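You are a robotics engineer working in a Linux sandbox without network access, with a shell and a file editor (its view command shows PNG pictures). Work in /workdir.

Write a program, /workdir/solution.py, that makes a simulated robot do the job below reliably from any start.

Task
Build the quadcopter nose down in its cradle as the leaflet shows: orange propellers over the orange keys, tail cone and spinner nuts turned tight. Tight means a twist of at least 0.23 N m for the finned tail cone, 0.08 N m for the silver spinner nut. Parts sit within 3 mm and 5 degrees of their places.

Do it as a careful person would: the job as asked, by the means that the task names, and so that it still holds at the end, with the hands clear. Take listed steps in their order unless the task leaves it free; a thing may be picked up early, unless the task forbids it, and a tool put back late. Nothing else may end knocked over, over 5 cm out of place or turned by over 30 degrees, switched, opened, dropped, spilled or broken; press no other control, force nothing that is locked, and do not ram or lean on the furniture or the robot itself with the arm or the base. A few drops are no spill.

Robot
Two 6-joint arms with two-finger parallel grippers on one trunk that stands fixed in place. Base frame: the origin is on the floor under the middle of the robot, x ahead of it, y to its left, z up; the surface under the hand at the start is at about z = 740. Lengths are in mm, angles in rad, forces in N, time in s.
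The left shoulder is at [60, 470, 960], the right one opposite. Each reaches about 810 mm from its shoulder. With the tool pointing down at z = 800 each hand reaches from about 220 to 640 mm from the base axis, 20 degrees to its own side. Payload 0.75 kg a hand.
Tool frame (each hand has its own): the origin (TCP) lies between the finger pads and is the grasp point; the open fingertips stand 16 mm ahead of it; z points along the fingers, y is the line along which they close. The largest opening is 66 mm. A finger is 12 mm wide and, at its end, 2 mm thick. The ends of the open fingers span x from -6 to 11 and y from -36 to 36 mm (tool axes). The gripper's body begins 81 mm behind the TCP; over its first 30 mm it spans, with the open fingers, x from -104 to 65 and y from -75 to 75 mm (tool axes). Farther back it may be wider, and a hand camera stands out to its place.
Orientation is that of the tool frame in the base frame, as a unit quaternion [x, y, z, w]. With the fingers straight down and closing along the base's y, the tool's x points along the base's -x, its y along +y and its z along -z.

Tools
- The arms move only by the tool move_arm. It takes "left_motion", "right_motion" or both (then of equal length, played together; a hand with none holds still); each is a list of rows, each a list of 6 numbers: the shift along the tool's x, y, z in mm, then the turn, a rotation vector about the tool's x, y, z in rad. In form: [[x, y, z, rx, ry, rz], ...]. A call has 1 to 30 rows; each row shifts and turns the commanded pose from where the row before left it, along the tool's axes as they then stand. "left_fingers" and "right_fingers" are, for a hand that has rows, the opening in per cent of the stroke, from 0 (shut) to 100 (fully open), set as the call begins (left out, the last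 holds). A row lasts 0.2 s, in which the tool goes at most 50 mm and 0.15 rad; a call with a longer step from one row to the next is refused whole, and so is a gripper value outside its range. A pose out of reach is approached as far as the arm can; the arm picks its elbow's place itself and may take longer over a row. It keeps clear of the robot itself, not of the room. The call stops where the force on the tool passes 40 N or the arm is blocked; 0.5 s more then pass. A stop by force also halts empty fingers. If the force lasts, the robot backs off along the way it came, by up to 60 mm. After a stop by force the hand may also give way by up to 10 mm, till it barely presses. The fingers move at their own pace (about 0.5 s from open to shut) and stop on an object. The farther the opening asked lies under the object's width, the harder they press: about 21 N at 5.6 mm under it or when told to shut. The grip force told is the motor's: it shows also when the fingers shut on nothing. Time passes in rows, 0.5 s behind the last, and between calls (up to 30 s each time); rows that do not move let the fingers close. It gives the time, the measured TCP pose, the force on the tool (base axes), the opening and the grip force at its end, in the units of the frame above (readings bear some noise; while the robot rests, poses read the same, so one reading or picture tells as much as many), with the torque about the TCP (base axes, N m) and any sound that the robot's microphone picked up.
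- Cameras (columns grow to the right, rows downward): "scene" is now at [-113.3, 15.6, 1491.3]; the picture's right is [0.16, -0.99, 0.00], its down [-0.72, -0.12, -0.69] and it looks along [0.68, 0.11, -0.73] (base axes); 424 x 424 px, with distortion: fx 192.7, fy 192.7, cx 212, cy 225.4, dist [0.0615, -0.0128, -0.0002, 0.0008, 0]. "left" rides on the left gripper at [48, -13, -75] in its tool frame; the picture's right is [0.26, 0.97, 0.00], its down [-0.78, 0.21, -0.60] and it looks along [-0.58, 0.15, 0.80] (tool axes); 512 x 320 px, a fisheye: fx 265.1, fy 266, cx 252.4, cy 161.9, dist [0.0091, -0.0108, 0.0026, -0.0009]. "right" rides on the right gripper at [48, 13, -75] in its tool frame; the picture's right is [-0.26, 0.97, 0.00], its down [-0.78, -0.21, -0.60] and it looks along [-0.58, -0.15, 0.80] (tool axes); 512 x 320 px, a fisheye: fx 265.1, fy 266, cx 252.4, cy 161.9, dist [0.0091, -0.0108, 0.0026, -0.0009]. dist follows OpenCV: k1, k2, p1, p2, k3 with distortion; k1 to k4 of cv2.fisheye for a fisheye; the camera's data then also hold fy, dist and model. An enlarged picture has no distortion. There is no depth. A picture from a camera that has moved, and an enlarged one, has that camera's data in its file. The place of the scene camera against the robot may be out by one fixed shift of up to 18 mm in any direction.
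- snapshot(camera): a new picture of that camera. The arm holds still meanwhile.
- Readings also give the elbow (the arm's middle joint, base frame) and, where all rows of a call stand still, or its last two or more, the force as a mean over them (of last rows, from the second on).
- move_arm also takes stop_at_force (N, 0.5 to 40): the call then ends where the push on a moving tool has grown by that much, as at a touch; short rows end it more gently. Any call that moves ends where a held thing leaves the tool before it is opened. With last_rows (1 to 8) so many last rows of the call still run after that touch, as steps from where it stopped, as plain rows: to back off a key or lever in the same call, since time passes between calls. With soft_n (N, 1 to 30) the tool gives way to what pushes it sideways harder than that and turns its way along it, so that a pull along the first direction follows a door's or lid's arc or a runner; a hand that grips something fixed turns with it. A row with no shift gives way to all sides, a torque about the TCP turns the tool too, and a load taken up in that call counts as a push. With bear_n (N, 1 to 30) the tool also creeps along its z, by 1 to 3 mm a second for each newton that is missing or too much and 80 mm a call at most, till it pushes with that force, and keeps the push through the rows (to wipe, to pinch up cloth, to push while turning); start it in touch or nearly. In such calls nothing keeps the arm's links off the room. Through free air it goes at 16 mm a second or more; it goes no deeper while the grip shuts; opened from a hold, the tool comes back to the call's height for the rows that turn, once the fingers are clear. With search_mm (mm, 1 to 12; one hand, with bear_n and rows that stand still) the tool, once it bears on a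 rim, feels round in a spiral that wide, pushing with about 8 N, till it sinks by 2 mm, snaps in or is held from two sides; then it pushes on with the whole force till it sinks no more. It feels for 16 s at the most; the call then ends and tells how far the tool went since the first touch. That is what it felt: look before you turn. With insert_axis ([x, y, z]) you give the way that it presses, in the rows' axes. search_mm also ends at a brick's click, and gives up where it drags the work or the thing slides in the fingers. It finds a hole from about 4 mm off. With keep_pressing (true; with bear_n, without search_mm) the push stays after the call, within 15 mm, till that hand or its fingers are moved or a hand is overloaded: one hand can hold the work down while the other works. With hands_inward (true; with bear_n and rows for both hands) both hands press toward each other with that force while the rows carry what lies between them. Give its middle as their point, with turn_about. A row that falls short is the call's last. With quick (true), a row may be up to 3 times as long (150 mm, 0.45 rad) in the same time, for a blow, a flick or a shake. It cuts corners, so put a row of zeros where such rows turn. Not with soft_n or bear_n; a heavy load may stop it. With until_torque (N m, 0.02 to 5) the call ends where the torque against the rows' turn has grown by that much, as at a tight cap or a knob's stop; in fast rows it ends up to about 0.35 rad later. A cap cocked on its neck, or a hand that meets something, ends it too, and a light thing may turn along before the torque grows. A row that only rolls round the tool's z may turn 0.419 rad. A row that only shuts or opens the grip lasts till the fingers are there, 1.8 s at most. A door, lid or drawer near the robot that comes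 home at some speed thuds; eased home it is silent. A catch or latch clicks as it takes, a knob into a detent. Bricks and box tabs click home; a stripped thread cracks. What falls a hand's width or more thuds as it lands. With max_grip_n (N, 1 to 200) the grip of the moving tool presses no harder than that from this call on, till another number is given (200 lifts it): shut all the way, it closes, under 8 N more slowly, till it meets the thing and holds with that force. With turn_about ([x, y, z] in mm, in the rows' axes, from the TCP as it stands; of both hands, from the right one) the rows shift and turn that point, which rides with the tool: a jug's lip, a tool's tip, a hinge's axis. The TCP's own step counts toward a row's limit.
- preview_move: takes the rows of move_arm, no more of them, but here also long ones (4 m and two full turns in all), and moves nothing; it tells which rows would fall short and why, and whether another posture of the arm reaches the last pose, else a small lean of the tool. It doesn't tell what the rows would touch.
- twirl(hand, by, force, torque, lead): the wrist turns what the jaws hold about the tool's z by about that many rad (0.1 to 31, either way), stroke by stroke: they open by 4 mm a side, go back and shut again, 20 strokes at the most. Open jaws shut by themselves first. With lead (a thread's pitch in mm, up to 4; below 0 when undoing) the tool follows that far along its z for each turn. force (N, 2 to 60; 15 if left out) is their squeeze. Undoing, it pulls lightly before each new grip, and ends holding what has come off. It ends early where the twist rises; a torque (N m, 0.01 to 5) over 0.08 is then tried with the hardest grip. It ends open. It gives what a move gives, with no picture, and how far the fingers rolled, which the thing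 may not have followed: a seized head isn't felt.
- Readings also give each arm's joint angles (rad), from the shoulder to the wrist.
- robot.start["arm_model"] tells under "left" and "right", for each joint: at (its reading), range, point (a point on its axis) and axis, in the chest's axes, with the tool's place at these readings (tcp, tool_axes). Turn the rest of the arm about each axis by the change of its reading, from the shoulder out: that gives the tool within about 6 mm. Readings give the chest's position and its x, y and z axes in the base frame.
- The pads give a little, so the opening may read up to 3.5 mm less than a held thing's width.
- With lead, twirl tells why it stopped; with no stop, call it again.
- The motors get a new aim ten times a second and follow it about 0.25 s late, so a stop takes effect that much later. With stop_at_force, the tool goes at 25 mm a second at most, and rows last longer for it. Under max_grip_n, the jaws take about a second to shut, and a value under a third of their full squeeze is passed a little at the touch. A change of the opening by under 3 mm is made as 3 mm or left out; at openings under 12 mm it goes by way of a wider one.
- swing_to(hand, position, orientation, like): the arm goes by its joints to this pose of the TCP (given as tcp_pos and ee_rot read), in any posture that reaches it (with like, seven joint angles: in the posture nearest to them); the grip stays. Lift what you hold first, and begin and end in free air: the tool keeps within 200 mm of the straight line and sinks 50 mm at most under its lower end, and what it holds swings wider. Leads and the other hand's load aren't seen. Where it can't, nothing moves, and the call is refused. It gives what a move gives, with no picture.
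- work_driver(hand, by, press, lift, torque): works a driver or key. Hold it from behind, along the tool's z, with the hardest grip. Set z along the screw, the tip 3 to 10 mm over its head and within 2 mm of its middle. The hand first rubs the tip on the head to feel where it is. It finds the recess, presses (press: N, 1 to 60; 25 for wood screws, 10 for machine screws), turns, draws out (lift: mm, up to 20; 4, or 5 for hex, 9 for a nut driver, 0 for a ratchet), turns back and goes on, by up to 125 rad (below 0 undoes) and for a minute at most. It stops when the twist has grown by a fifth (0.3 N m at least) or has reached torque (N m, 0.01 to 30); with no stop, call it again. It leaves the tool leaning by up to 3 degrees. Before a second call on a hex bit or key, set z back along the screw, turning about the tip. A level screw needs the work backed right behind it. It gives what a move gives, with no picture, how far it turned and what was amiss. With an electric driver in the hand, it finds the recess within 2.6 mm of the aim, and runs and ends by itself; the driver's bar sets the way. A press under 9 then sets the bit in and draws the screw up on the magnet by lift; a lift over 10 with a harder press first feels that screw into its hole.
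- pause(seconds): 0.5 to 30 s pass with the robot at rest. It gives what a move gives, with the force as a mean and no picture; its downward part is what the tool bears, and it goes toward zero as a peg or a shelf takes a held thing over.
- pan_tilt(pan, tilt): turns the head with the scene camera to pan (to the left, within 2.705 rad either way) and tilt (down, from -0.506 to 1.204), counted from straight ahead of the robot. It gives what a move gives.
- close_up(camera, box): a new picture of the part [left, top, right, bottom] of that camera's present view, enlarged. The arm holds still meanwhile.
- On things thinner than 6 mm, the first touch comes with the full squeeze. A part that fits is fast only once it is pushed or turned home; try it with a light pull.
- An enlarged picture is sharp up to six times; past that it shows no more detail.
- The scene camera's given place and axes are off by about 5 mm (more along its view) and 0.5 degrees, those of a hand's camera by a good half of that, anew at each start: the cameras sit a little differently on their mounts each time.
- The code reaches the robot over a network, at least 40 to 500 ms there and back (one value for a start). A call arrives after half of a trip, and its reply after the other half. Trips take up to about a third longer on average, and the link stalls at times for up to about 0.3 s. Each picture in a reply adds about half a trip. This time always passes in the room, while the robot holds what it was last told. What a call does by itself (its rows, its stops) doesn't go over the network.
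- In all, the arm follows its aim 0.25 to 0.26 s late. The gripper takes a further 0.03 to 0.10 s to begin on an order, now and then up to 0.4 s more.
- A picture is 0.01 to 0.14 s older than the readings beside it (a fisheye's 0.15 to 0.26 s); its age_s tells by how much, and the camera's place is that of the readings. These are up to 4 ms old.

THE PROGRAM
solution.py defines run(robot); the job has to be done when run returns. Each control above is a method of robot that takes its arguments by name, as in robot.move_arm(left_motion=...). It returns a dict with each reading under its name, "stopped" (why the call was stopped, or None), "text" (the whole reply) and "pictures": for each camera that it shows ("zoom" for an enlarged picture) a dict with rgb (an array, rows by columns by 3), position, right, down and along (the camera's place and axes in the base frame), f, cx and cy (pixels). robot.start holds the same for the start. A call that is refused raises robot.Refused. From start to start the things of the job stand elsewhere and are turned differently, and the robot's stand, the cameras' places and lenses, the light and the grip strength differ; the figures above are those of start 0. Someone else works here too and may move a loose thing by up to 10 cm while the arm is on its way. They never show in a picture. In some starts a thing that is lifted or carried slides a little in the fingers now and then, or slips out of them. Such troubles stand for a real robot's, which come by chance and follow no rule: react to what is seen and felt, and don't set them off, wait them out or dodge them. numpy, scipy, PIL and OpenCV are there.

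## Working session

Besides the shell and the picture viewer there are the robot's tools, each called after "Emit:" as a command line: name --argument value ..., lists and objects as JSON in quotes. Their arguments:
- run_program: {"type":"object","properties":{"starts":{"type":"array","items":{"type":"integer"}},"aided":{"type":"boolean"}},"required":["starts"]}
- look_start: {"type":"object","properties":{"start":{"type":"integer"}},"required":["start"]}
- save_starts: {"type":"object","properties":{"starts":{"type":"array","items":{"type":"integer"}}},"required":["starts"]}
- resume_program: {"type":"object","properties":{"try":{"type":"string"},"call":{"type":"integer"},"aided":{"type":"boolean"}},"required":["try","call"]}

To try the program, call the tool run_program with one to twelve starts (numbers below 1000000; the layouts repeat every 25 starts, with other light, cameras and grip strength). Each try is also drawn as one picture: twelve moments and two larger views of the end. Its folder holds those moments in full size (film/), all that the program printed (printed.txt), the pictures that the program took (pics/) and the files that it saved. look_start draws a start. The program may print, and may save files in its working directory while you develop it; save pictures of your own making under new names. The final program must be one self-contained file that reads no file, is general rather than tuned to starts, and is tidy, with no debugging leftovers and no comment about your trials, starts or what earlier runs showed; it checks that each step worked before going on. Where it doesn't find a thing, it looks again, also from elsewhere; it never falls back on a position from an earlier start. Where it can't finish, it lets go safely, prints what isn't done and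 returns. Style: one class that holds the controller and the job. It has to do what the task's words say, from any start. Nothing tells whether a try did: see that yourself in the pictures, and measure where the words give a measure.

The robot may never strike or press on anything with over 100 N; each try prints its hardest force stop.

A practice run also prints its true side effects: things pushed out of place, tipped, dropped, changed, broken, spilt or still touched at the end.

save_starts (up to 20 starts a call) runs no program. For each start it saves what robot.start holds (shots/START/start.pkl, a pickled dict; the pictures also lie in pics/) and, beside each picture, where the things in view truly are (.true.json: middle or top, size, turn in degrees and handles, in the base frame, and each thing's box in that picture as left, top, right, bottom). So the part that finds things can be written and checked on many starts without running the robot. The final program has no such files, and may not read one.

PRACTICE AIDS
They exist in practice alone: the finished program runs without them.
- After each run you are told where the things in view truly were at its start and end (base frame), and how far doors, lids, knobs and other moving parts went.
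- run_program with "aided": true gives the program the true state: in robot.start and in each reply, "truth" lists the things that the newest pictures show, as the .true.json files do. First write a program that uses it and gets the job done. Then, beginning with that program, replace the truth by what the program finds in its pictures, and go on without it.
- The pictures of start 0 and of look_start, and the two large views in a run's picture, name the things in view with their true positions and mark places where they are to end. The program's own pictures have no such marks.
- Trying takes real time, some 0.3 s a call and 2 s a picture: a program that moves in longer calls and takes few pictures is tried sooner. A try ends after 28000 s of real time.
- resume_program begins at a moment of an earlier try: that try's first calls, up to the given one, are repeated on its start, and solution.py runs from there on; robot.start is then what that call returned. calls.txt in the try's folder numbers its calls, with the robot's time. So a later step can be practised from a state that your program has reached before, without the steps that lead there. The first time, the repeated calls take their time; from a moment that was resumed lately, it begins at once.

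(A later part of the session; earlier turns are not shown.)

```bash
cd /workdir; grep -v " fit " runs/059_start215/log.txt | awk '/SETBACK/{c++} c<9' | grep -v "CHECKPOINT\|gauge\|landed\|sunk\|lined" | tail -48 | cut -c1-200
```

```text
[726s cpu170 c549] fetch left 0.899905636567613 False
[766s cpu172 c575]    land wing [ 1.78 -0.38 51.79] rot [ 0.2  -0.21  0.16] [3.1, -0.6, -0.3] 28.9
[769s cpu172 c577]    land wing [ 0.5  -0.27 54.39] rot [ 0.05  0.01 -0.09] [4.2, -1.2, -0.9] 28.9
[771s cpu172 c579]    lower left 0.3 lag 0.3
[780s cpu173 c590]    lower left 15.0 lag 7.2
[796s cpu176 c610] SEAT 7 wing [491.44 -53.41 924.13]
[806s cpu179 c614] pick_for wing [1.81  inf] [0.77 1.77] [10.59   inf]
[821s cpu180 c621] grip wing width 28.8 28.6 [ 0.86  0.84 -1.34  0.03  0.03  0.22]
[822s cpu180 c623] fetch left inf False
[822s cpu180 c623]   swap 6.5597345685669275 relay inf
[845s cpu182 c634] grip wing width 9.0 10.0 [-0.42  1.05  1.36 -0.06 -0.   -0.37]
[848s cpu182 c638] fetch right 3.1887376436485697 False
[866s cpu184 c658]    land wing [ 0.21  0.13 55.59] rot [ 0.01  0.07 -0.  ] [-3.6, -2.0, 1.6] 10.0
[869s cpu184 c661]    lower left 0.2 lag 0.5
[872s cpu186 c672]    rise 1.4 parted -1.8
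[876s cpu186 c679]    land wing [-0.14 -0.   54.06] rot [-0.04 -0.24 -0.21] [-3.0, -2.6, 2.1] 10.0
[879s cpu186 c682]    lower left 0.4 lag 0.6
[885s cpu187 c691]    lower left -0.9 lag 0.0
[907s cpu189 c709] SEAT 1 wing [491.54 156.48 924.33]
[916s cpu190 c712] pick_for wing [1.78  inf] [0.8  2.04] [3.3 inf]
[922s cpu190 c719] grip wing width 28.8 28.9 [-1.52 -0.51 -0.48 -0.24 -0.36  0.03]
[924s cpu191 c721] fetch left 0.10221136672688075 False
[936s cpu192 c739]    land wing [-0.78  0.06 54.7 ] rot [ 0.08  0.24 -0.05] [5.3, -4.7, -0.4] 28.9
[938s cpu192 c741]    land wing [-0.76  0.25 54.16] rot [-0.03  0.   -0.12] [-0.2, 0.7, 0.7] 28.9
[941s cpu192 c743]    land wing [-0.76  0.12 55.3 ] rot [-0.03  0.02 -0.01] [5.1, -4.1, 0.6] 28.9
[944s cpu192 c746]    lower left 0.4 lag 0.8
[954s cpu193 c759]    lower left 11.9 lag 6.6
[963s cpu194 c773] SEAT 4 wing [386.05  50.71 926.5 ]
[963s cpu194 c773] SETBACK RuntimeError('no wing is found') choose:2717 < install:2756 < install:81 < advance:2839
[971s cpu194 c776]    oriented pack True
[971s cpu200 c798]   scan 376 ~wing 0.41
[984s cpu205 c801]   scan 377 ~wing 0.21
[994s cpu209 c804]   scan 378 ~wing 0.12
[1006s cpu212 c808]   scan 379 ~wing 0.18
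[1015s cpu216 c811]   scan 380 ~wing 0.33
[1025s cpu220 c815]   scan 381 ~wing 0.43
[1032s cpu224 c820]   scan 382 ~wing 0.18
[1041s cpu227 c823]   scan 383 ~wing 0.26
[1047s cpu231 c828]   scan 384 ~wing 0.40
[1053s cpu235 c833]   scan 385 ~wing 0.26
[1060s cpu239 c838]   scan 386 ~wing 0.33
[1066s cpu243 c841]   scan 387 ~wing 0.14
[1074s cpu248 c844]   scan 388 ~wing 0.15
[1081s cpu252 c849]   scan 389 ~wing 0.38
[1088s cpu256 c854]   scan 390 ~wing 0.11
[1094s cpu259 c857]   scan 391 ~wing 0.26
[1101s cpu263 c862]   scan 392 ~wing 0.32
[1101s cpu263 c862] SEAT 4 wing [386.05  50.71 926.5 ]
```

```bash
cd /workdir; ls runs | tail -15; wc -l src/*.py; grep -v " fit \|TEXT" runs/059_start220/log.txt | tail -80 | cut -c1-220
```

```text
058_start208
058_start209
058_start212
058_start213
058_start221
059_start206
059_start214
059_start215
059_start216
059_start218
059_start219
059_start220
059_start223
059_start238
059_start246
    20 src/_head.py
   169 src/a_geometry.py
   186 src/b_shapes.py
   182 src/c_parts.py
   158 src/c_zkinds.py
   352 src/d_vision.py
   151 src/e_estimate.py
   178 src/f_see.py
   260 src/f_zfind.py
   220 src/g_move.py
   132 src/h_plan.py
   221 src/i_handle.py
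   200 src/j_build.py
   236 src/k_screw.py
   190 src/l_job.py
  2855 total
[634s cpu86 c496] CHECKPOINT t2 488 MB
[634s cpu87 c497]    oriented pack True
[634s cpu87 c503] SEAT 13 pack [488.31 106.26 853.61]
[634s cpu87 c503] fetch right 4.068051630013033 False
[634s cpu87 c503]   NO ROUTE right [0.74 1.13 0.2  0.8  1.14 2.22] strain inf room [20.02 19.81]
[634s cpu87 c503]   NO ROUTE right [0.74 1.13 0.2  0.8  1.14 2.22] strain inf room [20.02 19.81]
[634s cpu87 c503]   NO ROUTE right [0.74 1.13 0.2  0.8  1.14 2.22] strain inf room [20.02 19.81]
[634s cpu87 c503]   NO ROUTE right [0.74 1.13 0.2  0.8  1.14 2.22] strain inf room [20.02 19.81]
[634s cpu87 c503] SETBACK RuntimeError('the right arm finds no way') reach:2034 < line_up:2292 < fit:2384 < install:2759 < install:81 < advance:2839
[634s cpu87 c503] CHECKPOINT t3 488 MB
[634s cpu88 c504]    oriented pack True
[634s cpu88 c510] SEAT 13 pack [488.31 106.26 853.61]
[634s cpu88 c510] fetch right 4.0798178293296985 False
[634s cpu88 c510]   NO ROUTE right [0.74 1.13 0.2  0.8  1.14 2.22] strain inf room [20.07 19.81]
[634s cpu88 c510]   NO ROUTE right [0.74 1.13 0.2  0.8  1.14 2.22] strain inf room [20.07 19.81]
[634s cpu88 c510]   NO ROUTE right [0.74 1.13 0.2  0.8  1.14 2.22] strain inf room [20.07 19.81]
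[634s cpu88 c510]   NO ROUTE right [0.74 1.13 0.2  0.8  1.14 2.22] strain inf room [20.07 19.81]
[634s cpu88 c510] SETBACK RuntimeError('the right arm finds no way') reach:2034 < line_up:2292 < fit:2384 < install:2759 < install:81 < advance:2839
[634s cpu88 c510] CHECKPOINT t4 488 MB
[634s cpu89 c511]    oriented pack True
[634s cpu89 c517] SEAT 13 pack [488.31 106.26 853.61]
[634s cpu89 c517] fetch right 4.08091632562023 False
[634s cpu89 c517]   NO ROUTE right [0.74 1.13 0.2  0.8  1.14 2.22] strain inf room [19.91 19.81]
[634s cpu89 c517]   NO ROUTE right [0.74 1.13 0.2  0.8  1.14 2.22] strain inf room [19.91 19.81]
[634s cpu89 c517]   NO ROUTE right [0.74 1.13 0.2  0.8  1.14 2.22] strain inf room [19.91 19.81]
[634s cpu89 c517]   NO ROUTE right [0.74 1.13 0.2  0.8  1.14 2.22] strain inf room [19.91 19.81]
[634s cpu89 c517] SETBACK RuntimeError('the right arm finds no way') reach:2034 < line_up:2292 < fit:2384 < install:2759 < install:81 < advance:2839
[634s cpu89 c517] CHECKPOINT t5 488 MB
[634s cpu89 c518]    oriented pack True
[634s cpu90 c524] SEAT 13 pack [488.31 106.25 853.61]
[634s cpu90 c524] fetch right 4.083814724804834 False
[634s cpu90 c524]   NO ROUTE right [0.74 1.13 0.2  0.8  1.13 2.22] strain inf room [19.58 19.82]
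[634s cpu90 c524]   NO ROUTE right [0.74 1.13 0.2  0.8  1.13 2.22] strain inf room [19.58 19.82]
[634s cpu90 c524]   NO ROUTE right [0.74 1.13 0.2  0.8  1.13 2.22] strain inf room [19.58 19.82]
[634s cpu90 c524]   NO ROUTE right [0.74 1.13 0.2  0.8  1.13 2.22] strain inf room [19.58 19.82]
[634s cpu90 c524] SETBACK RuntimeError('the right arm finds no way') reach:2034 < line_up:2292 < fit:2384 < install:2759 < install:81 < advance:2839
[634s cpu90 c524] CHECKPOINT t6 488 MB
Traceback (most recent call last):
  File "/workdir/dev/built.py", line 2826, in attempt
    return task()
  File "/workdir/dev/built.py", line 2839, in advance
    self.install(seat)
    ~~~~~~~~~~~~^^^^^^
  File "/workdir/dev/harness.py", line 81, in install
    super().install(seat); s.checkpoint(f's{sum(x.done for x in s.seats)}')
    ~~~~~~~~~~~~~~~^^^^^^
  File "/workdir/dev/built.py", line 2759, in install
    self.fit(thing, seat)
    ~~~~~~~~^^^^^^^^^^^^^
  File "/workdir/dev/built.py", line 2384, in fit
    self.line_up(arm, seat)
    ~~~~~~~~~~~~^^^^^^^^^^^
  File "/workdir/dev/built.py", line 2292, in line_up
    self.reach(arm, self.tool_for(arm, seat, part.stroke + part.hover))
    ~~~~~~~~~~^^^^^^^^^^^^^^^^^^^^^^^^^^^^^^^^^^^^^^^^^^^^^^^^^^^^^^^^^
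  File "/workdir/dev/built.py", line 2034, in reach
    raise Setback(f"the {arm.hand} arm finds no way")
RuntimeError: the right arm finds no way

During handling of the above exception, another exception occurred:

Traceback (most recent call last):
  File "/workdir/dev/harness.py", line 112, in run
    try: f(robot,box)
         ~^^^^^^^^^^^
  File "solution.py", line 5, in run
    b=Dev(robot); box.append(b); b.in_row=5; b.most=14; b.limit=5500; b.build()
                                                                      ~~~~~~~^^
  File "/workdir/dev/built.py", line 2858, in build
    self.attempt(self.advance)
    ~~~~~~~~~~~~^^^^^^^^^^^^^^
  File "/workdir/dev/built.py", line 2829, in attempt
    self.troubled(error)  # DEV
    ~~~~~~~~~~~~~^^^^^^^
  File "/workdir/dev/harness.py", line 79, in troubled
    if s.ntr>getattr(s,'most',25) or s.setbacks>=getattr(s,'in_row',9): raise Stop('stop')
                                                                        ^^^^^^^^^^^^^^^^^^
harness.Stop: stop

[634s cpu90 c524] CHECKPOINT fail 488 MB
```

```bash
cd /workdir; cat src/g_move.py
```

```text
    # ---- moving

    def call(self, name, **arguments):
        reply = getattr(self.robot, name)(**arguments)
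        self.take_readings(reply)
        return reply

    def aims(self, arm, q):
        """The joint angles that the robot has to be told for these true ones, but for friction."""
        read = q - self.error_slopes(arm, q) @ arm.errors
        return read - SAG * weight_torques(arm.hand, read)

    def anchor(self, arm, lost=False):
        """Makes the commanded pose a known one, where the arm stands."""
        q = self.aims(arm, self.joints(arm))
        T = forward(arm.hand, q)
        try:
            self.call("swing_to", hand=arm.hand, position=T[:3, 3].tolist(),
                      orientation=Rotation.from_matrix(T[:3, :3]).as_quat().tolist(), like=np.insert(q, 2, 0).tolist())
        except self.robot.Refused:
            T = T if lost else arm.command
        arm.command = T

    def send(self, arm, aims, opening=None, **options):
        """Takes the commanded pose through these poses, one to a row."""
        rows = []
        for T in aims:
            for left in range(int(stride(gap(arm.command, T)) / 46) + 1, 0, -1):
                rows.append(gap(arm.command, T) / left)
                arm.command = arm.command @ step(rows[-1])
        if opening is not None:
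            options[arm.hand + "_fingers"] = float(np.clip(100 * opening / STROKE, 0, 100))
        for first in range(0, len(rows), 30):
            motion = {arm.hand + "_motion": np.round(rows[first:first + 30], 9).tolist()}
            reply = self.call("move_arm", **motion, **options)
            if reply["stopped"]:
                self.anchor(arm, lost=True)
                raise Setback(f"the {arm.hand} arm was stopped: {reply['stopped']}")
        return reply

    def follow(self, arm, path, opening=None, free=True, **options):
        """Moves through true joint angles, one to a row, and aims beyond them by the joints' sag and friction.

        In free air it learns how far each joint's aim has to lead, either way, from the miss that shows at the tool."""
        path = np.array(path)
        ways = np.clip(np.diff(path, axis=0, prepend=[self.joints(arm)]) / 0.0006, -1, 1)
        shares = np.stack([1 - ways, 1 + ways], 1) / 2
        aims = self.aims(arm, path) + (shares * arm.leads).sum(1)
        reply = self.send(arm, forward(arm.hand, aims), opening, **options)
        J = jacobian(arm.hand, path[-1], self.where(arm)[:3, 3]) * np.repeat((1, 200), 3)[:, None]
        miss = np.linalg.solve(J.T @ J + 40 ** 2 * np.eye(6), J.T @ J @ (path[-1] - self.joints(arm)))
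        if free and np.abs(miss).max() > 0.02:
            self.anchor(arm)
            arm.leads -= arm.leads.mean(0) / 2
        elif free and aims[-1, 2] > STRETCHED:
            arm.leads += miss * (0.1 + 0.25 * shares[-1] * np.abs(ways[-1]))
            half = np.clip((arm.leads[1] - arm.leads[0]) / 2, 0.5 * FRICTION, 1.6 * FRICTION)
            arm.leads = np.clip(0.97 * arm.leads.mean(0), -0.012, 0.012) + [-half, half]
        return reply

    def nudge(self, arm, by, rows=2):
        """Shifts the aim by a vector of the base frame; rows that do not turn keep the tool best on its line."""
        self.send(arm, [pose(p=by * k / rows) @ arm.command for k in range(1, rows + 1)])

    def set_fingers(self, arm, opening, **options):
        return self.call("move_arm", **{arm.hand + "_motion": [[0] * 6],
                                        arm.hand + "_fingers": float(np.clip(100 * opening / STROKE, 0, 100))}, **options)

    @staticmethod
    def strain(arm, q, give=0.0):
        """A cost for postures near the joints' limits; beyond them by more than `give` it is infinite."""
        read = q - arm.errors[:6]
        spare = np.minimum(read - LOWEST, HIGHEST - read)
        cost = np.clip(1 - spare / 0.3, 0, 1) ** 2 @ (1, 1, 2.5, 1, 1, 1) + np.abs(q) @ (0, 0, 0, 0.15, 0, 0.08)
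        return np.where(spare.min(-1) > -give, cost, np.inf)

    def obstacles(self, arm=None, but=(), ghosts=()):
        """The skins of the things, but for some, and of the ghosts.

        For an arm, its load does not count, but the other arm does, also along the way that this has yet to go."""
        bodies = [(thing.shape, self.where(thing)) for thing in self.things if thing not in [*but, arm and arm.held]]
        for q in (None, *self.other(arm).way) if arm else ():
            bodies += self.bodies(self.other(arm), q)
        return gather([*bodies, *ghosts, (shape_of(stand_model), np.eye(4))])

    def margin(self, arm):
        """The clearance for free moves, which is wider while the arm's errors are little known."""
        J = self.slopes(arm)[:3]
        return 14 + 2.5 * np.sqrt(np.linalg.eigvalsh(J @ self.P @ J.T)[-1])

    @staticmethod
    def clearance(arm, q, obstacles, enough, opening, load=None, floor=TABLE):
        """How far the gripper, the forearm and the load (shape, pose in the hand) stay from table and obstacles."""
        T, points, axes = chain(arm.hand, q)
        forearm = pose(np.stack([axes[:, 1], np.cross(SIDE[arm.hand] * axes[:, 3], axes[:, 1]),
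                                 SIDE[arm.hand] * axes[:, 3]], 2), points[:, 2])
        bodies = [(fingers_shape(round(max(opening, 0))), T), (shape_of(palm_model, SIDE[arm.hand]), T),
                  (shape_of(link_model, 290, 38), forearm)] + ([(load[0], T @ load[1])] if load else [])
        bracket = apply(inv(forearm) @ T, (-88, 0, -135))
        out = np.where((bracket[:, 2] < 290) & (np.hypot(bracket[:, 0], bracket[:, 1]) < 80), -1.0, enough)
        for shape, poses in bodies:
            out = np.minimum(out, (poses[:, 2, :3] @ shape.corners.T).min(1) + poses[:, 2, 3] - floor)
        for shape, poses in bodies:
            out[out > 0] = np.minimum(out[out > 0], room(shape, poses[out > 0], obstacles, enough))
        return out

    def apart(self, arm, q, postures, first=0):
        """Whether the robot, which goes by the angles that it is told, takes the arm to be clear of the other one's
        bodies, from the `first` on, in all those postures."""
        other = self.other(arm)
        bodies = [body for each in postures for body in self.bodies(other, self.aims(other, each))[first:]]
        return self.clearance(arm, self.aims(arm, q), gather(bodies), 22, STROKE, floor=0) >= 22

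    @staticmethod
    def load(arm):
        return arm.held and (arm.held.shape, arm.held.pose)

    def route(self, arm, goal, opening, care):
        """A clear path of joint angles to the goal, by a road map whose roads are checked as they are needed."""
        obstacles, margin = self.obstacles(arm), care * self.margin(arm)
        clear = functools.partial(self.clearance, arm, obstacles=obstacles, enough=margin, opening=opening,
                                  load=self.load(arm))
        ends = np.array([self.joints(arm), goal])
        end_poses, end_room = forward(arm.hand, ends), clear(ends)

        def snag(a, b):
            q = np.linspace(a, b, 4 + int(np.abs(b - a) @ (600, 600, 450, 200, 200, 110) / 14))
            away = cdist(forward(arm.hand, q)[:, :3, 3], end_poses[:, :3, 3])
            needed = np.minimum(margin, (np.minimum(end_room, margin) - 1.5 + 0.08 * away).min(1))
            for first in (2, 0, 1, 3):
                if (lack := needed[first::4] - clear(q[first::4])).max() > 0:
                    return q[first::4][lack.argmax()]
            return None

        if np.isinf(self.strain(arm, goal, GIVE)):
            return None
        if snag(*ends) is None:
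            return ends
        raised = [shift(0, 0, up) @ T @ shift(0, 0, -back) for T in end_poses
                  for up, back in itertools.product((0, 40, 90, 160, 240), (0, 50, 110))]
        raised += [shift(*aside, up) @ T for T in end_poses for up, far in ((0, 45), (10, 100), (170, 100))
                   for aside in circle(far, 0, 8)[:, :2]]
        drawn_in = [q - (outward, back, -back / 2, 0, 0, 0) for q in ends
                    for outward, back in itertools.product((0.25, 0.6), (0, 0.35, 0.7))]
        between = ends[0] + self.rng.uniform(0, 1, (90, 1)) * (ends[1] - ends[0])
        stops = np.vstack([inverse(arm.hand, np.array(raised)), drawn_in,
                           between + self.rng.normal(size=(90, 6)) * 0.3 - (0.1, 0.3, 0.2, 0, 0, 0)])
        stops = stops[np.isfinite(self.strain(arm, stops))]
        stops = np.vstack([ends, stops[clear(stops) >= min(margin, end_room.min() + 5)]])
        scale, checked = np.array([3, 3, 2, 1, 1, 0.7]), set()
        spans = cdist(stops * scale, stops * scale) + 1e-6
        lengths = spans ** 1.1 + 0.25
        for _ in range(round(100 / care)):
            before, way = dijkstra(lengths, indices=1, return_predecessors=True)[1], [0]
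            while way[-1] > 1 or len(way) == 1:
                way.append(before[way[-1]])
            if way[-1] < 0:
                return None
            for a, b in zip(way, way[1:]):
                if (a, b) not in checked and (q := snag(stops[a], stops[b])) is not None:
                    squares = np.square((stops - q) * scale).sum(1)[:, None]
                    along = (squares - squares.T + spans ** 2) / (2 * spans)
                    passing = squares - along ** 2 + (along - along.clip(0, spans)) ** 2
                    lengths += 0.5 * np.exp(-passing / 0.15) * (lengths > 0)      # roads that pass near by are suspect
                    lengths[a, b] = lengths[b, a] = 0
                    break
                checked.add((a, b))
            else:
                return stops[way]
        return None

    def travel(self, arm, goal, opening=None, care=1.0):
        """Goes to a posture through free air, gently at the ends and corners. Tells whether there was a way."""
        corners = self.route(arm, goal, max(arm.opening, opening or 0), care)
        if corners is None:
            return False
        path = []
        for a, b in zip(corners, corners[1:]):
            poses = forward(arm.hand, np.linspace(a, b, 9))
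            length = max(sum(stride(gap(A, B)) for A, B in zip(poses, poses[1:])), 230 * np.abs(b - a).max())
            path.extend(a + (b - a) * eased(length / 38)[:, None])
        self.follow(arm, path, opening)
        return True

    def slide(self, arm, T, speed=8.0, **options):
        """Takes the tool straight to a pose, by so many mm a row."""
        start = self.where(arm)
        v = gap(start, T)
        shares = np.linspace(0, 1, 2 + int(stride(v) / speed))[1:]
        path = inverse(arm.hand, np.array([start @ step(v * share) for share in shares]) @ inv(arm.pose))
        if np.linalg.norm(v[3:]) > 0.45 or np.isinf(self.strain(arm, path, GIVE + 0.03)).any():
            raise Setback(f"the {arm.hand} arm does not reach")
        return self.follow(arm, path, **options)

    def settle(self, arm, T, point, within):
        """Corrects the tool's pose till a point that rides with it stands, seen from above, where T puts it.

        Shoulder and elbow move in jerks, so small corrections are left to the other joints."""
        for left in range(3, -1, -1):
            q, now = self.joints(arm), self.where(arm)
            miss = np.r_[apply(T, point) - apply(now, point), rlog(T[:3, :3] @ now[:3, :3].T)]
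            if np.hypot(*miss[:2]) < within and abs(miss[2]) < 1.2 + within and np.linalg.norm(miss[3:]) < 0.015 + 0.007 * within:
                return True
            weights = 1 / np.array([0.1, 0.1, 0.6, 0.008, 0.008, 0.008])
            J, best = jacobian(arm.hand, q, apply(now, point)) * weights[:, None], np.inf
            for moving in ([0, 3, 4, 5], [0, 1, 3, 4, 5], [0, 2, 3, 4, 5], [0, 1, 2, 3, 4, 5]):
                A = J[:, moving]
                turn = np.linalg.solve(A.T @ A + 1e4 * np.eye(len(moving)), A.T @ (miss * weights))
                cost = np.sum((A @ turn - miss * weights) ** 2) + 2.5 * len(moving)
                if cost < best:
                    best, change = cost, np.eye(6)[:, moving] @ turn
            if left:
                self.follow(arm, [q + change])
        return False

    def park(self, arm):
        rest = inverse(arm.hand, aim((270, -430 * SIDE[arm.hand], 1120), (0.25, 0, -1), -X))
        if np.abs(self.joints(arm) - rest).max() > 0.15 and not any(self.travel(arm, rest, care=care) for care in CARES):
            raise Setback(f"the {arm.hand} arm finds no way to its rest")
```

```bash
cd /workdir; cat src/i_handle.py
```

```text
    # ---- handling

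    def reach(self, arm, T, opening=None):
        """Travels to a pose of the tool; the other arm makes way if need be."""
        goal, other = inverse(arm.hand, T), self.other(arm)
        body = gather(self.bodies(other))
        if other.held is None and self.clearance(arm, goal[None], body, 55, STROKE, self.load(arm), floor=0) < 55:
            self.park(other)
        for care in CARES:
            if self.travel(arm, goal, opening, care):
                return
            if other.held is None:
                self.park(other)
        raise Setback(f"the {arm.hand} arm finds no way")

    def grip(self, arm, thing, turn, number):
        """Closes in on the part under the eye of the hand's camera, and shuts the fingers on it."""
        grasps = grasps_of(thing.kind)
        grasp, width = grasps.poses[turn, number], grasps.widths[number]
        point = np.array([PAD_X, 0, FINGERTIP - grasps.depths[number]])
        planned = self.where(thing) @ grasp
        self.reach(arm, planned @ shift(0, 0, -45), min(width + SPARE, STROKE))
        for back in (16, 0):
            if self.look(arm.camera, thing, slack=spread(4, 6)) is False and back:
                thing.sure = False
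                raise Setback(f"the {thing.kind} is not where it was")
            if len(KINDS[thing.kind].turns) > 12:      # a round part shows no heading
                thing.pose = thing.pose @ pose(rz(gap(self.where(thing), planned @ inv(grasp))[5]))
            if stride(gap(planned, self.where(thing) @ grasp) * (1, 1, 1, 0.2, 0.2, 0.2)) > 8:
                raise Setback(f"the {thing.kind} has moved")
            self.slide(arm, self.where(thing) @ grasp @ shift(0, 0, -back))
        if not any(self.settle(arm, self.where(thing) @ grasp, point, within) for within in (1, 2.2, 4)):
            raise Setback(f"the fingers do not come round the {thing.kind}")
        self.set_fingers(arm, 0)
        self.say('grip', thing.kind, 'width', width, arm.opening, gap(self.where(thing) @ grasp, self.where(arm)) * (1, 1, 1, 57, 57, 57))  # DEV
        if not -5.5 < arm.opening - width < 4:
            self.set_fingers(arm, min(max(width, arm.opening) + SPARE, STROKE))
            thing.sure = False
            raise Setback(f"the fingers missed the {thing.kind}")
        arm.contact, arm.loose = point, grasps.costs[number] >= LOOSE

    def take_along(self, arm, thing):
        """From now on the part rides with the hand, the point where it is gripped midway between the fingers."""
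        self.attach(thing, arm)
        arm.held, arm.grip_width, contact = thing, arm.opening, apply(inv(thing.pose), arm.contact)
        A = adjoint(pose(thing.pose[:3, :3].T, contact))
        self.loosen(thing, A @ spread((0.7, 2, 0.7), (2, 3, 2)) @ A.T)

    @staticmethod
    def slip(arm):
        """How the held part may have slid and swivelled in the fingers."""
        A = adjoint(inv(arm.held.pose) @ pose(p=arm.contact))
        return A @ spread((3, 1.5, 3), (7, 10, 7) if arm.loose else (3, 10, 3)) @ A.T

    @staticmethod
    def check_grip(arm):
        if arm.opening < arm.grip_width - 3:
            raise Setback(f"the {arm.held.kind} has slipped out")

    def check_hold(self, arm):
        """Makes sure that the part is still between the fingers, and sees how."""
        self.check_grip(arm)
        return self.look(arm.camera, arm.held, slack=self.slip(arm))

    def let_go(self, arm):
        self.attach(arm.held, None)
        self.loosen(arm.held, spread(1, 2))
        arm.held = None
        self.set_fingers(arm, min(arm.grip_width + SPARE, STROKE))

    def draw_out(self, arm, axes, far, first, radii):
        """Takes the hand so far along the z of those axes. From under or behind something, it goes only `first` that way,
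        and then aside by one of the radii."""
        start, obstacles, best = self.where(arm), self.obstacles(arm), -np.inf
        for aside in np.vstack([0 * Z, *(circle(radius, 0, 16) for radius in radii)]):
            way = np.vstack([np.linspace(first * Z, aside + 5 * Z, 10), np.linspace(aside + 9 * Z, aside + far * Z, 10)]) @ axes.T
            q = inverse(arm.hand, pose(p=way) @ start)
            if np.isfinite(self.strain(arm, q, GIVE + 0.02)).all():
                spare = self.clearance(arm, q, obstacles, 4, arm.opening, self.load(arm))
                straight = not aside.any() and spare.min() > (min(spare[0], 2) - 1 if arm.held else 0.7 + self.setbacks / 2)
                worth = spare.min() + spare.mean() - 0.004 * np.linalg.norm(aside) + self.rng.uniform(0, 0.1 * self.setbacks)
                if straight or worth > best and spare[1:].min() > min(spare[0], 0):
                    best, corners = np.inf if straight else worth, way[[0, 9, -1] if aside.any() else [-1]]
                if straight:
                    break
        if best == -np.inf:
            self.nudge(arm, far * axes[:, 2], 10)
            return self.anchor(arm)
        self.say('   draw_out', best, corners[-1] @ axes) if best < np.inf else None  # DEV
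        for corner in corners:
            self.slide(arm, pose(p=corner) @ start, 11 if best == np.inf else 5)

    def back_off(self, arm, far=45):
        self.draw_out(arm, -self.where(arm)[:3, :3], far, 1, (8, 20))

    def lift(self, arm):
        self.draw_out(arm, np.eye(3), LIFT, 5, (25, 55, 90))

    def lower(self, arm, point, level, patience=6.5):
        """Lowers a point that rides with the tool to a level, unless it lags behind the aim by `patience`."""
        height, lag = apply(self.where(arm), point)[2] - level, 0
        while height > 1 and lag < patience:
            by = np.clip(height / 2, min(max(height, 2), 3), 6)
            self.nudge(arm, -by * Z, 1 + int(by / 2.5))
            before, height = height, apply(self.where(arm), point)[2] - level
            lag = max(0, 0.9 * lag + by - (before - height))
        self.say(f'   lower left {height:.1f} lag {lag:.1f}')  # DEV

    def pick(self, thing, side, turn, number):
        arm = self.arms[side]
        self.grip(arm, thing, turn, number)
        self.take_along(arm, thing)
        self.lift(arm)
        self.check_hold(arm)

    def put_down(self, arm, place):
        thing = arm.held
        self.reach(arm, shift(0, 0, LIFT) @ place @ inv(thing.pose))
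        self.check_hold(arm)
        self.slide(arm, shift(0, 0, 6) @ place @ inv(thing.pose), 6)
        lowest = apply(self.where(thing), thing.shape.corners)[:, 2].argmin()
        self.lower(arm, apply(thing.pose, thing.shape.corners[lowest]), apply(place, thing.shape.corners)[:, 2].min() - 0.7, 4)
        self.let_go(arm)
        self.back_off(arm)
        thing.sure = bool(self.look(arm.camera, thing, slack=spread(4, 6), least=0.6))

    def hand_over(self, giver, plan):
        taker, thing = self.other(giver), giver.held
        self.reach(giver, forward(giver.hand, plan.posture))
        self.check_hold(giver)
        if self.inspect(thing, [taker], taker, 1.0, slack=self.slip(giver)) is False:
            raise Setback(f"the {thing.kind} is not seen in the hand")
        self.grip(taker, thing, plan.turn, plan.number)
        self.take_along(taker, thing)
        giver.held = None
        self.set_fingers(giver, min(giver.grip_width + SPARE, STROKE))
        self.back_off(giver)
        self.look(giver.camera, thing, slack=self.slip(taker))
        self.check_hold(taker)

    def holder(self, thing):
        return next((arm for arm in self.arms if arm.held is thing), None)

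    def pick_for(self, thing, final, relay):
        """Picks the part up with the grasp from which the whole way costs least, given each grasp's `final` cost."""
        grasps = grasps_of(thing.kind)
        rough = self.pick_costs(thing, fine=0) + np.minimum(final, final.min() + 5)[:, None]
        arm = self.arms[rough.min((1, 2)).argmin()] if np.isfinite(rough).any() else self.nearest_arm(self.middle(thing))
        self.make_way(self.other(arm), self.middle(thing))
        if self.inspect(thing, [arm], within=1.0, slack=spread(4, 6)) is False:
            thing.sure = False
            raise Setback(f"the {thing.kind} is not where it was")
        self.weigh_down(thing)
        picks = self.pick_costs(thing)
        if np.isinf(picks.min()):
            raise Setback(f"no hand gets at the {thing.kind}")
        picks += self.rng.uniform(0, 0.2 + 0.5 * self.setbacks, picks.shape)
        totals = picks + final[:, None]
        for side, arm in enumerate(self.arms):
            order = np.argsort(picks[side].min(0))
            for number in order[:9:2] if totals.min() > picks[side].min() + final[1 - side].min() + 3 else ():
                turn = picks[side, :, number].argmin()
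                if np.isfinite(picks[side, turn, number]):
                    swap = self.exchange(arm, thing, grasps.poses[turn, number], grasps.widths[number], final[1 - side])
                    totals[side, turn, number] = min(totals[side, turn, number], picks[side, turn, number] + swap.cost + 2)
        if totals.min() > picks.min() + final.min() + 8:
            totals = np.minimum(totals, picks + np.minimum(relay().costs, 50)[:, None])
        self.say('pick_for', thing.kind, picks.min((1, 2)), final.min(1), totals.min((1, 2)))  # DEV
        self.pick(thing, *np.unravel_index(totals.argmin(), totals.shape))

    def swap_hands(self, arm, costs):
        """Plans the best handover, given the costs of each arm's grasps; if none leads on, any that changes the grasp."""
        thing, onward = arm.held, costs[self.arms.index(self.other(arm))]
        swap = self.exchange(arm, thing, inv(thing.pose), arm.grip_width, onward)
        if np.isinf(swap.cost):
            swap = self.exchange(arm, thing, inv(thing.pose), arm.grip_width, self.rng.uniform(15, 17, len(onward)))
        return swap

    def fetch(self, thing, seat):
        """Gets the part into a hand that can fit it as it holds it; by way of the other hand or the table, if need be.

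        Gives the arm, and turns the seat the way round that suits it."""
        later = self.spin_costs(thing, seat)
        final = self.seat_costs(thing, seat, later)
        if np.isinf(final.min()):
            raise Setback(f"no hand reaches the seat of the {thing.kind}")
        relay = functools.cache(lambda: self.relay(thing, final, self.obstacles(but=[thing])))
        for tried in range(8):
            if self.holder(thing) is None:
                self.pick_for(thing, final, relay)
            arm = self.holder(thing)
            cost, spin = self.best_spin(arm, seat, later)
            self.say('fetch', arm.hand, cost, arm.loose)  # DEV
            if cost < final.min() + 5 + 2 * tried and not arm.loose:
                seat.pose = seat.pose @ spin
                return arm
            swap = self.swap_hands(arm, final)
            leans = LEANS if tried and np.isinf(swap.cost) else (0,)
            cost, place = self.best_place(arm, relay(), leans) if swap.cost > final.min() + 8 else (np.inf, None)
            self.say('  swap', swap.cost, 'relay', cost)  # DEV
            if cost < swap.cost:
                self.put_down(arm, place)
            elif np.isfinite(swap.cost):
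                self.hand_over(arm, swap)
        raise Setback(f"no way is found to hold the {thing.kind} for its seat")

    def move_aside(self, thing, obstacles):
        """Puts the part where it will be well to hand among those obstacles."""
        self.say('move_aside', thing.kind, self.middle(thing))  # DEV
        relay = self.relay(thing, np.tile(np.where(grasps_of(thing.kind).costs < LOOSE, 0, 4), (2, 1)), obstacles)
        if self.holder(thing) is None:
            self.pick_for(thing, np.minimum(relay.costs, 50), lambda: relay)
        for leans in [(0,)] * 3 + [LEANS]:
            arm = self.holder(thing)
            cost, place = self.best_place(arm, relay, leans)
            if np.isfinite(cost):
                return self.put_down(arm, place)
            if np.isfinite((swap := self.swap_hands(arm, relay.costs)).cost):
                self.hand_over(arm, swap)
        raise Setback(f"no place is found for the {thing.kind}")
```

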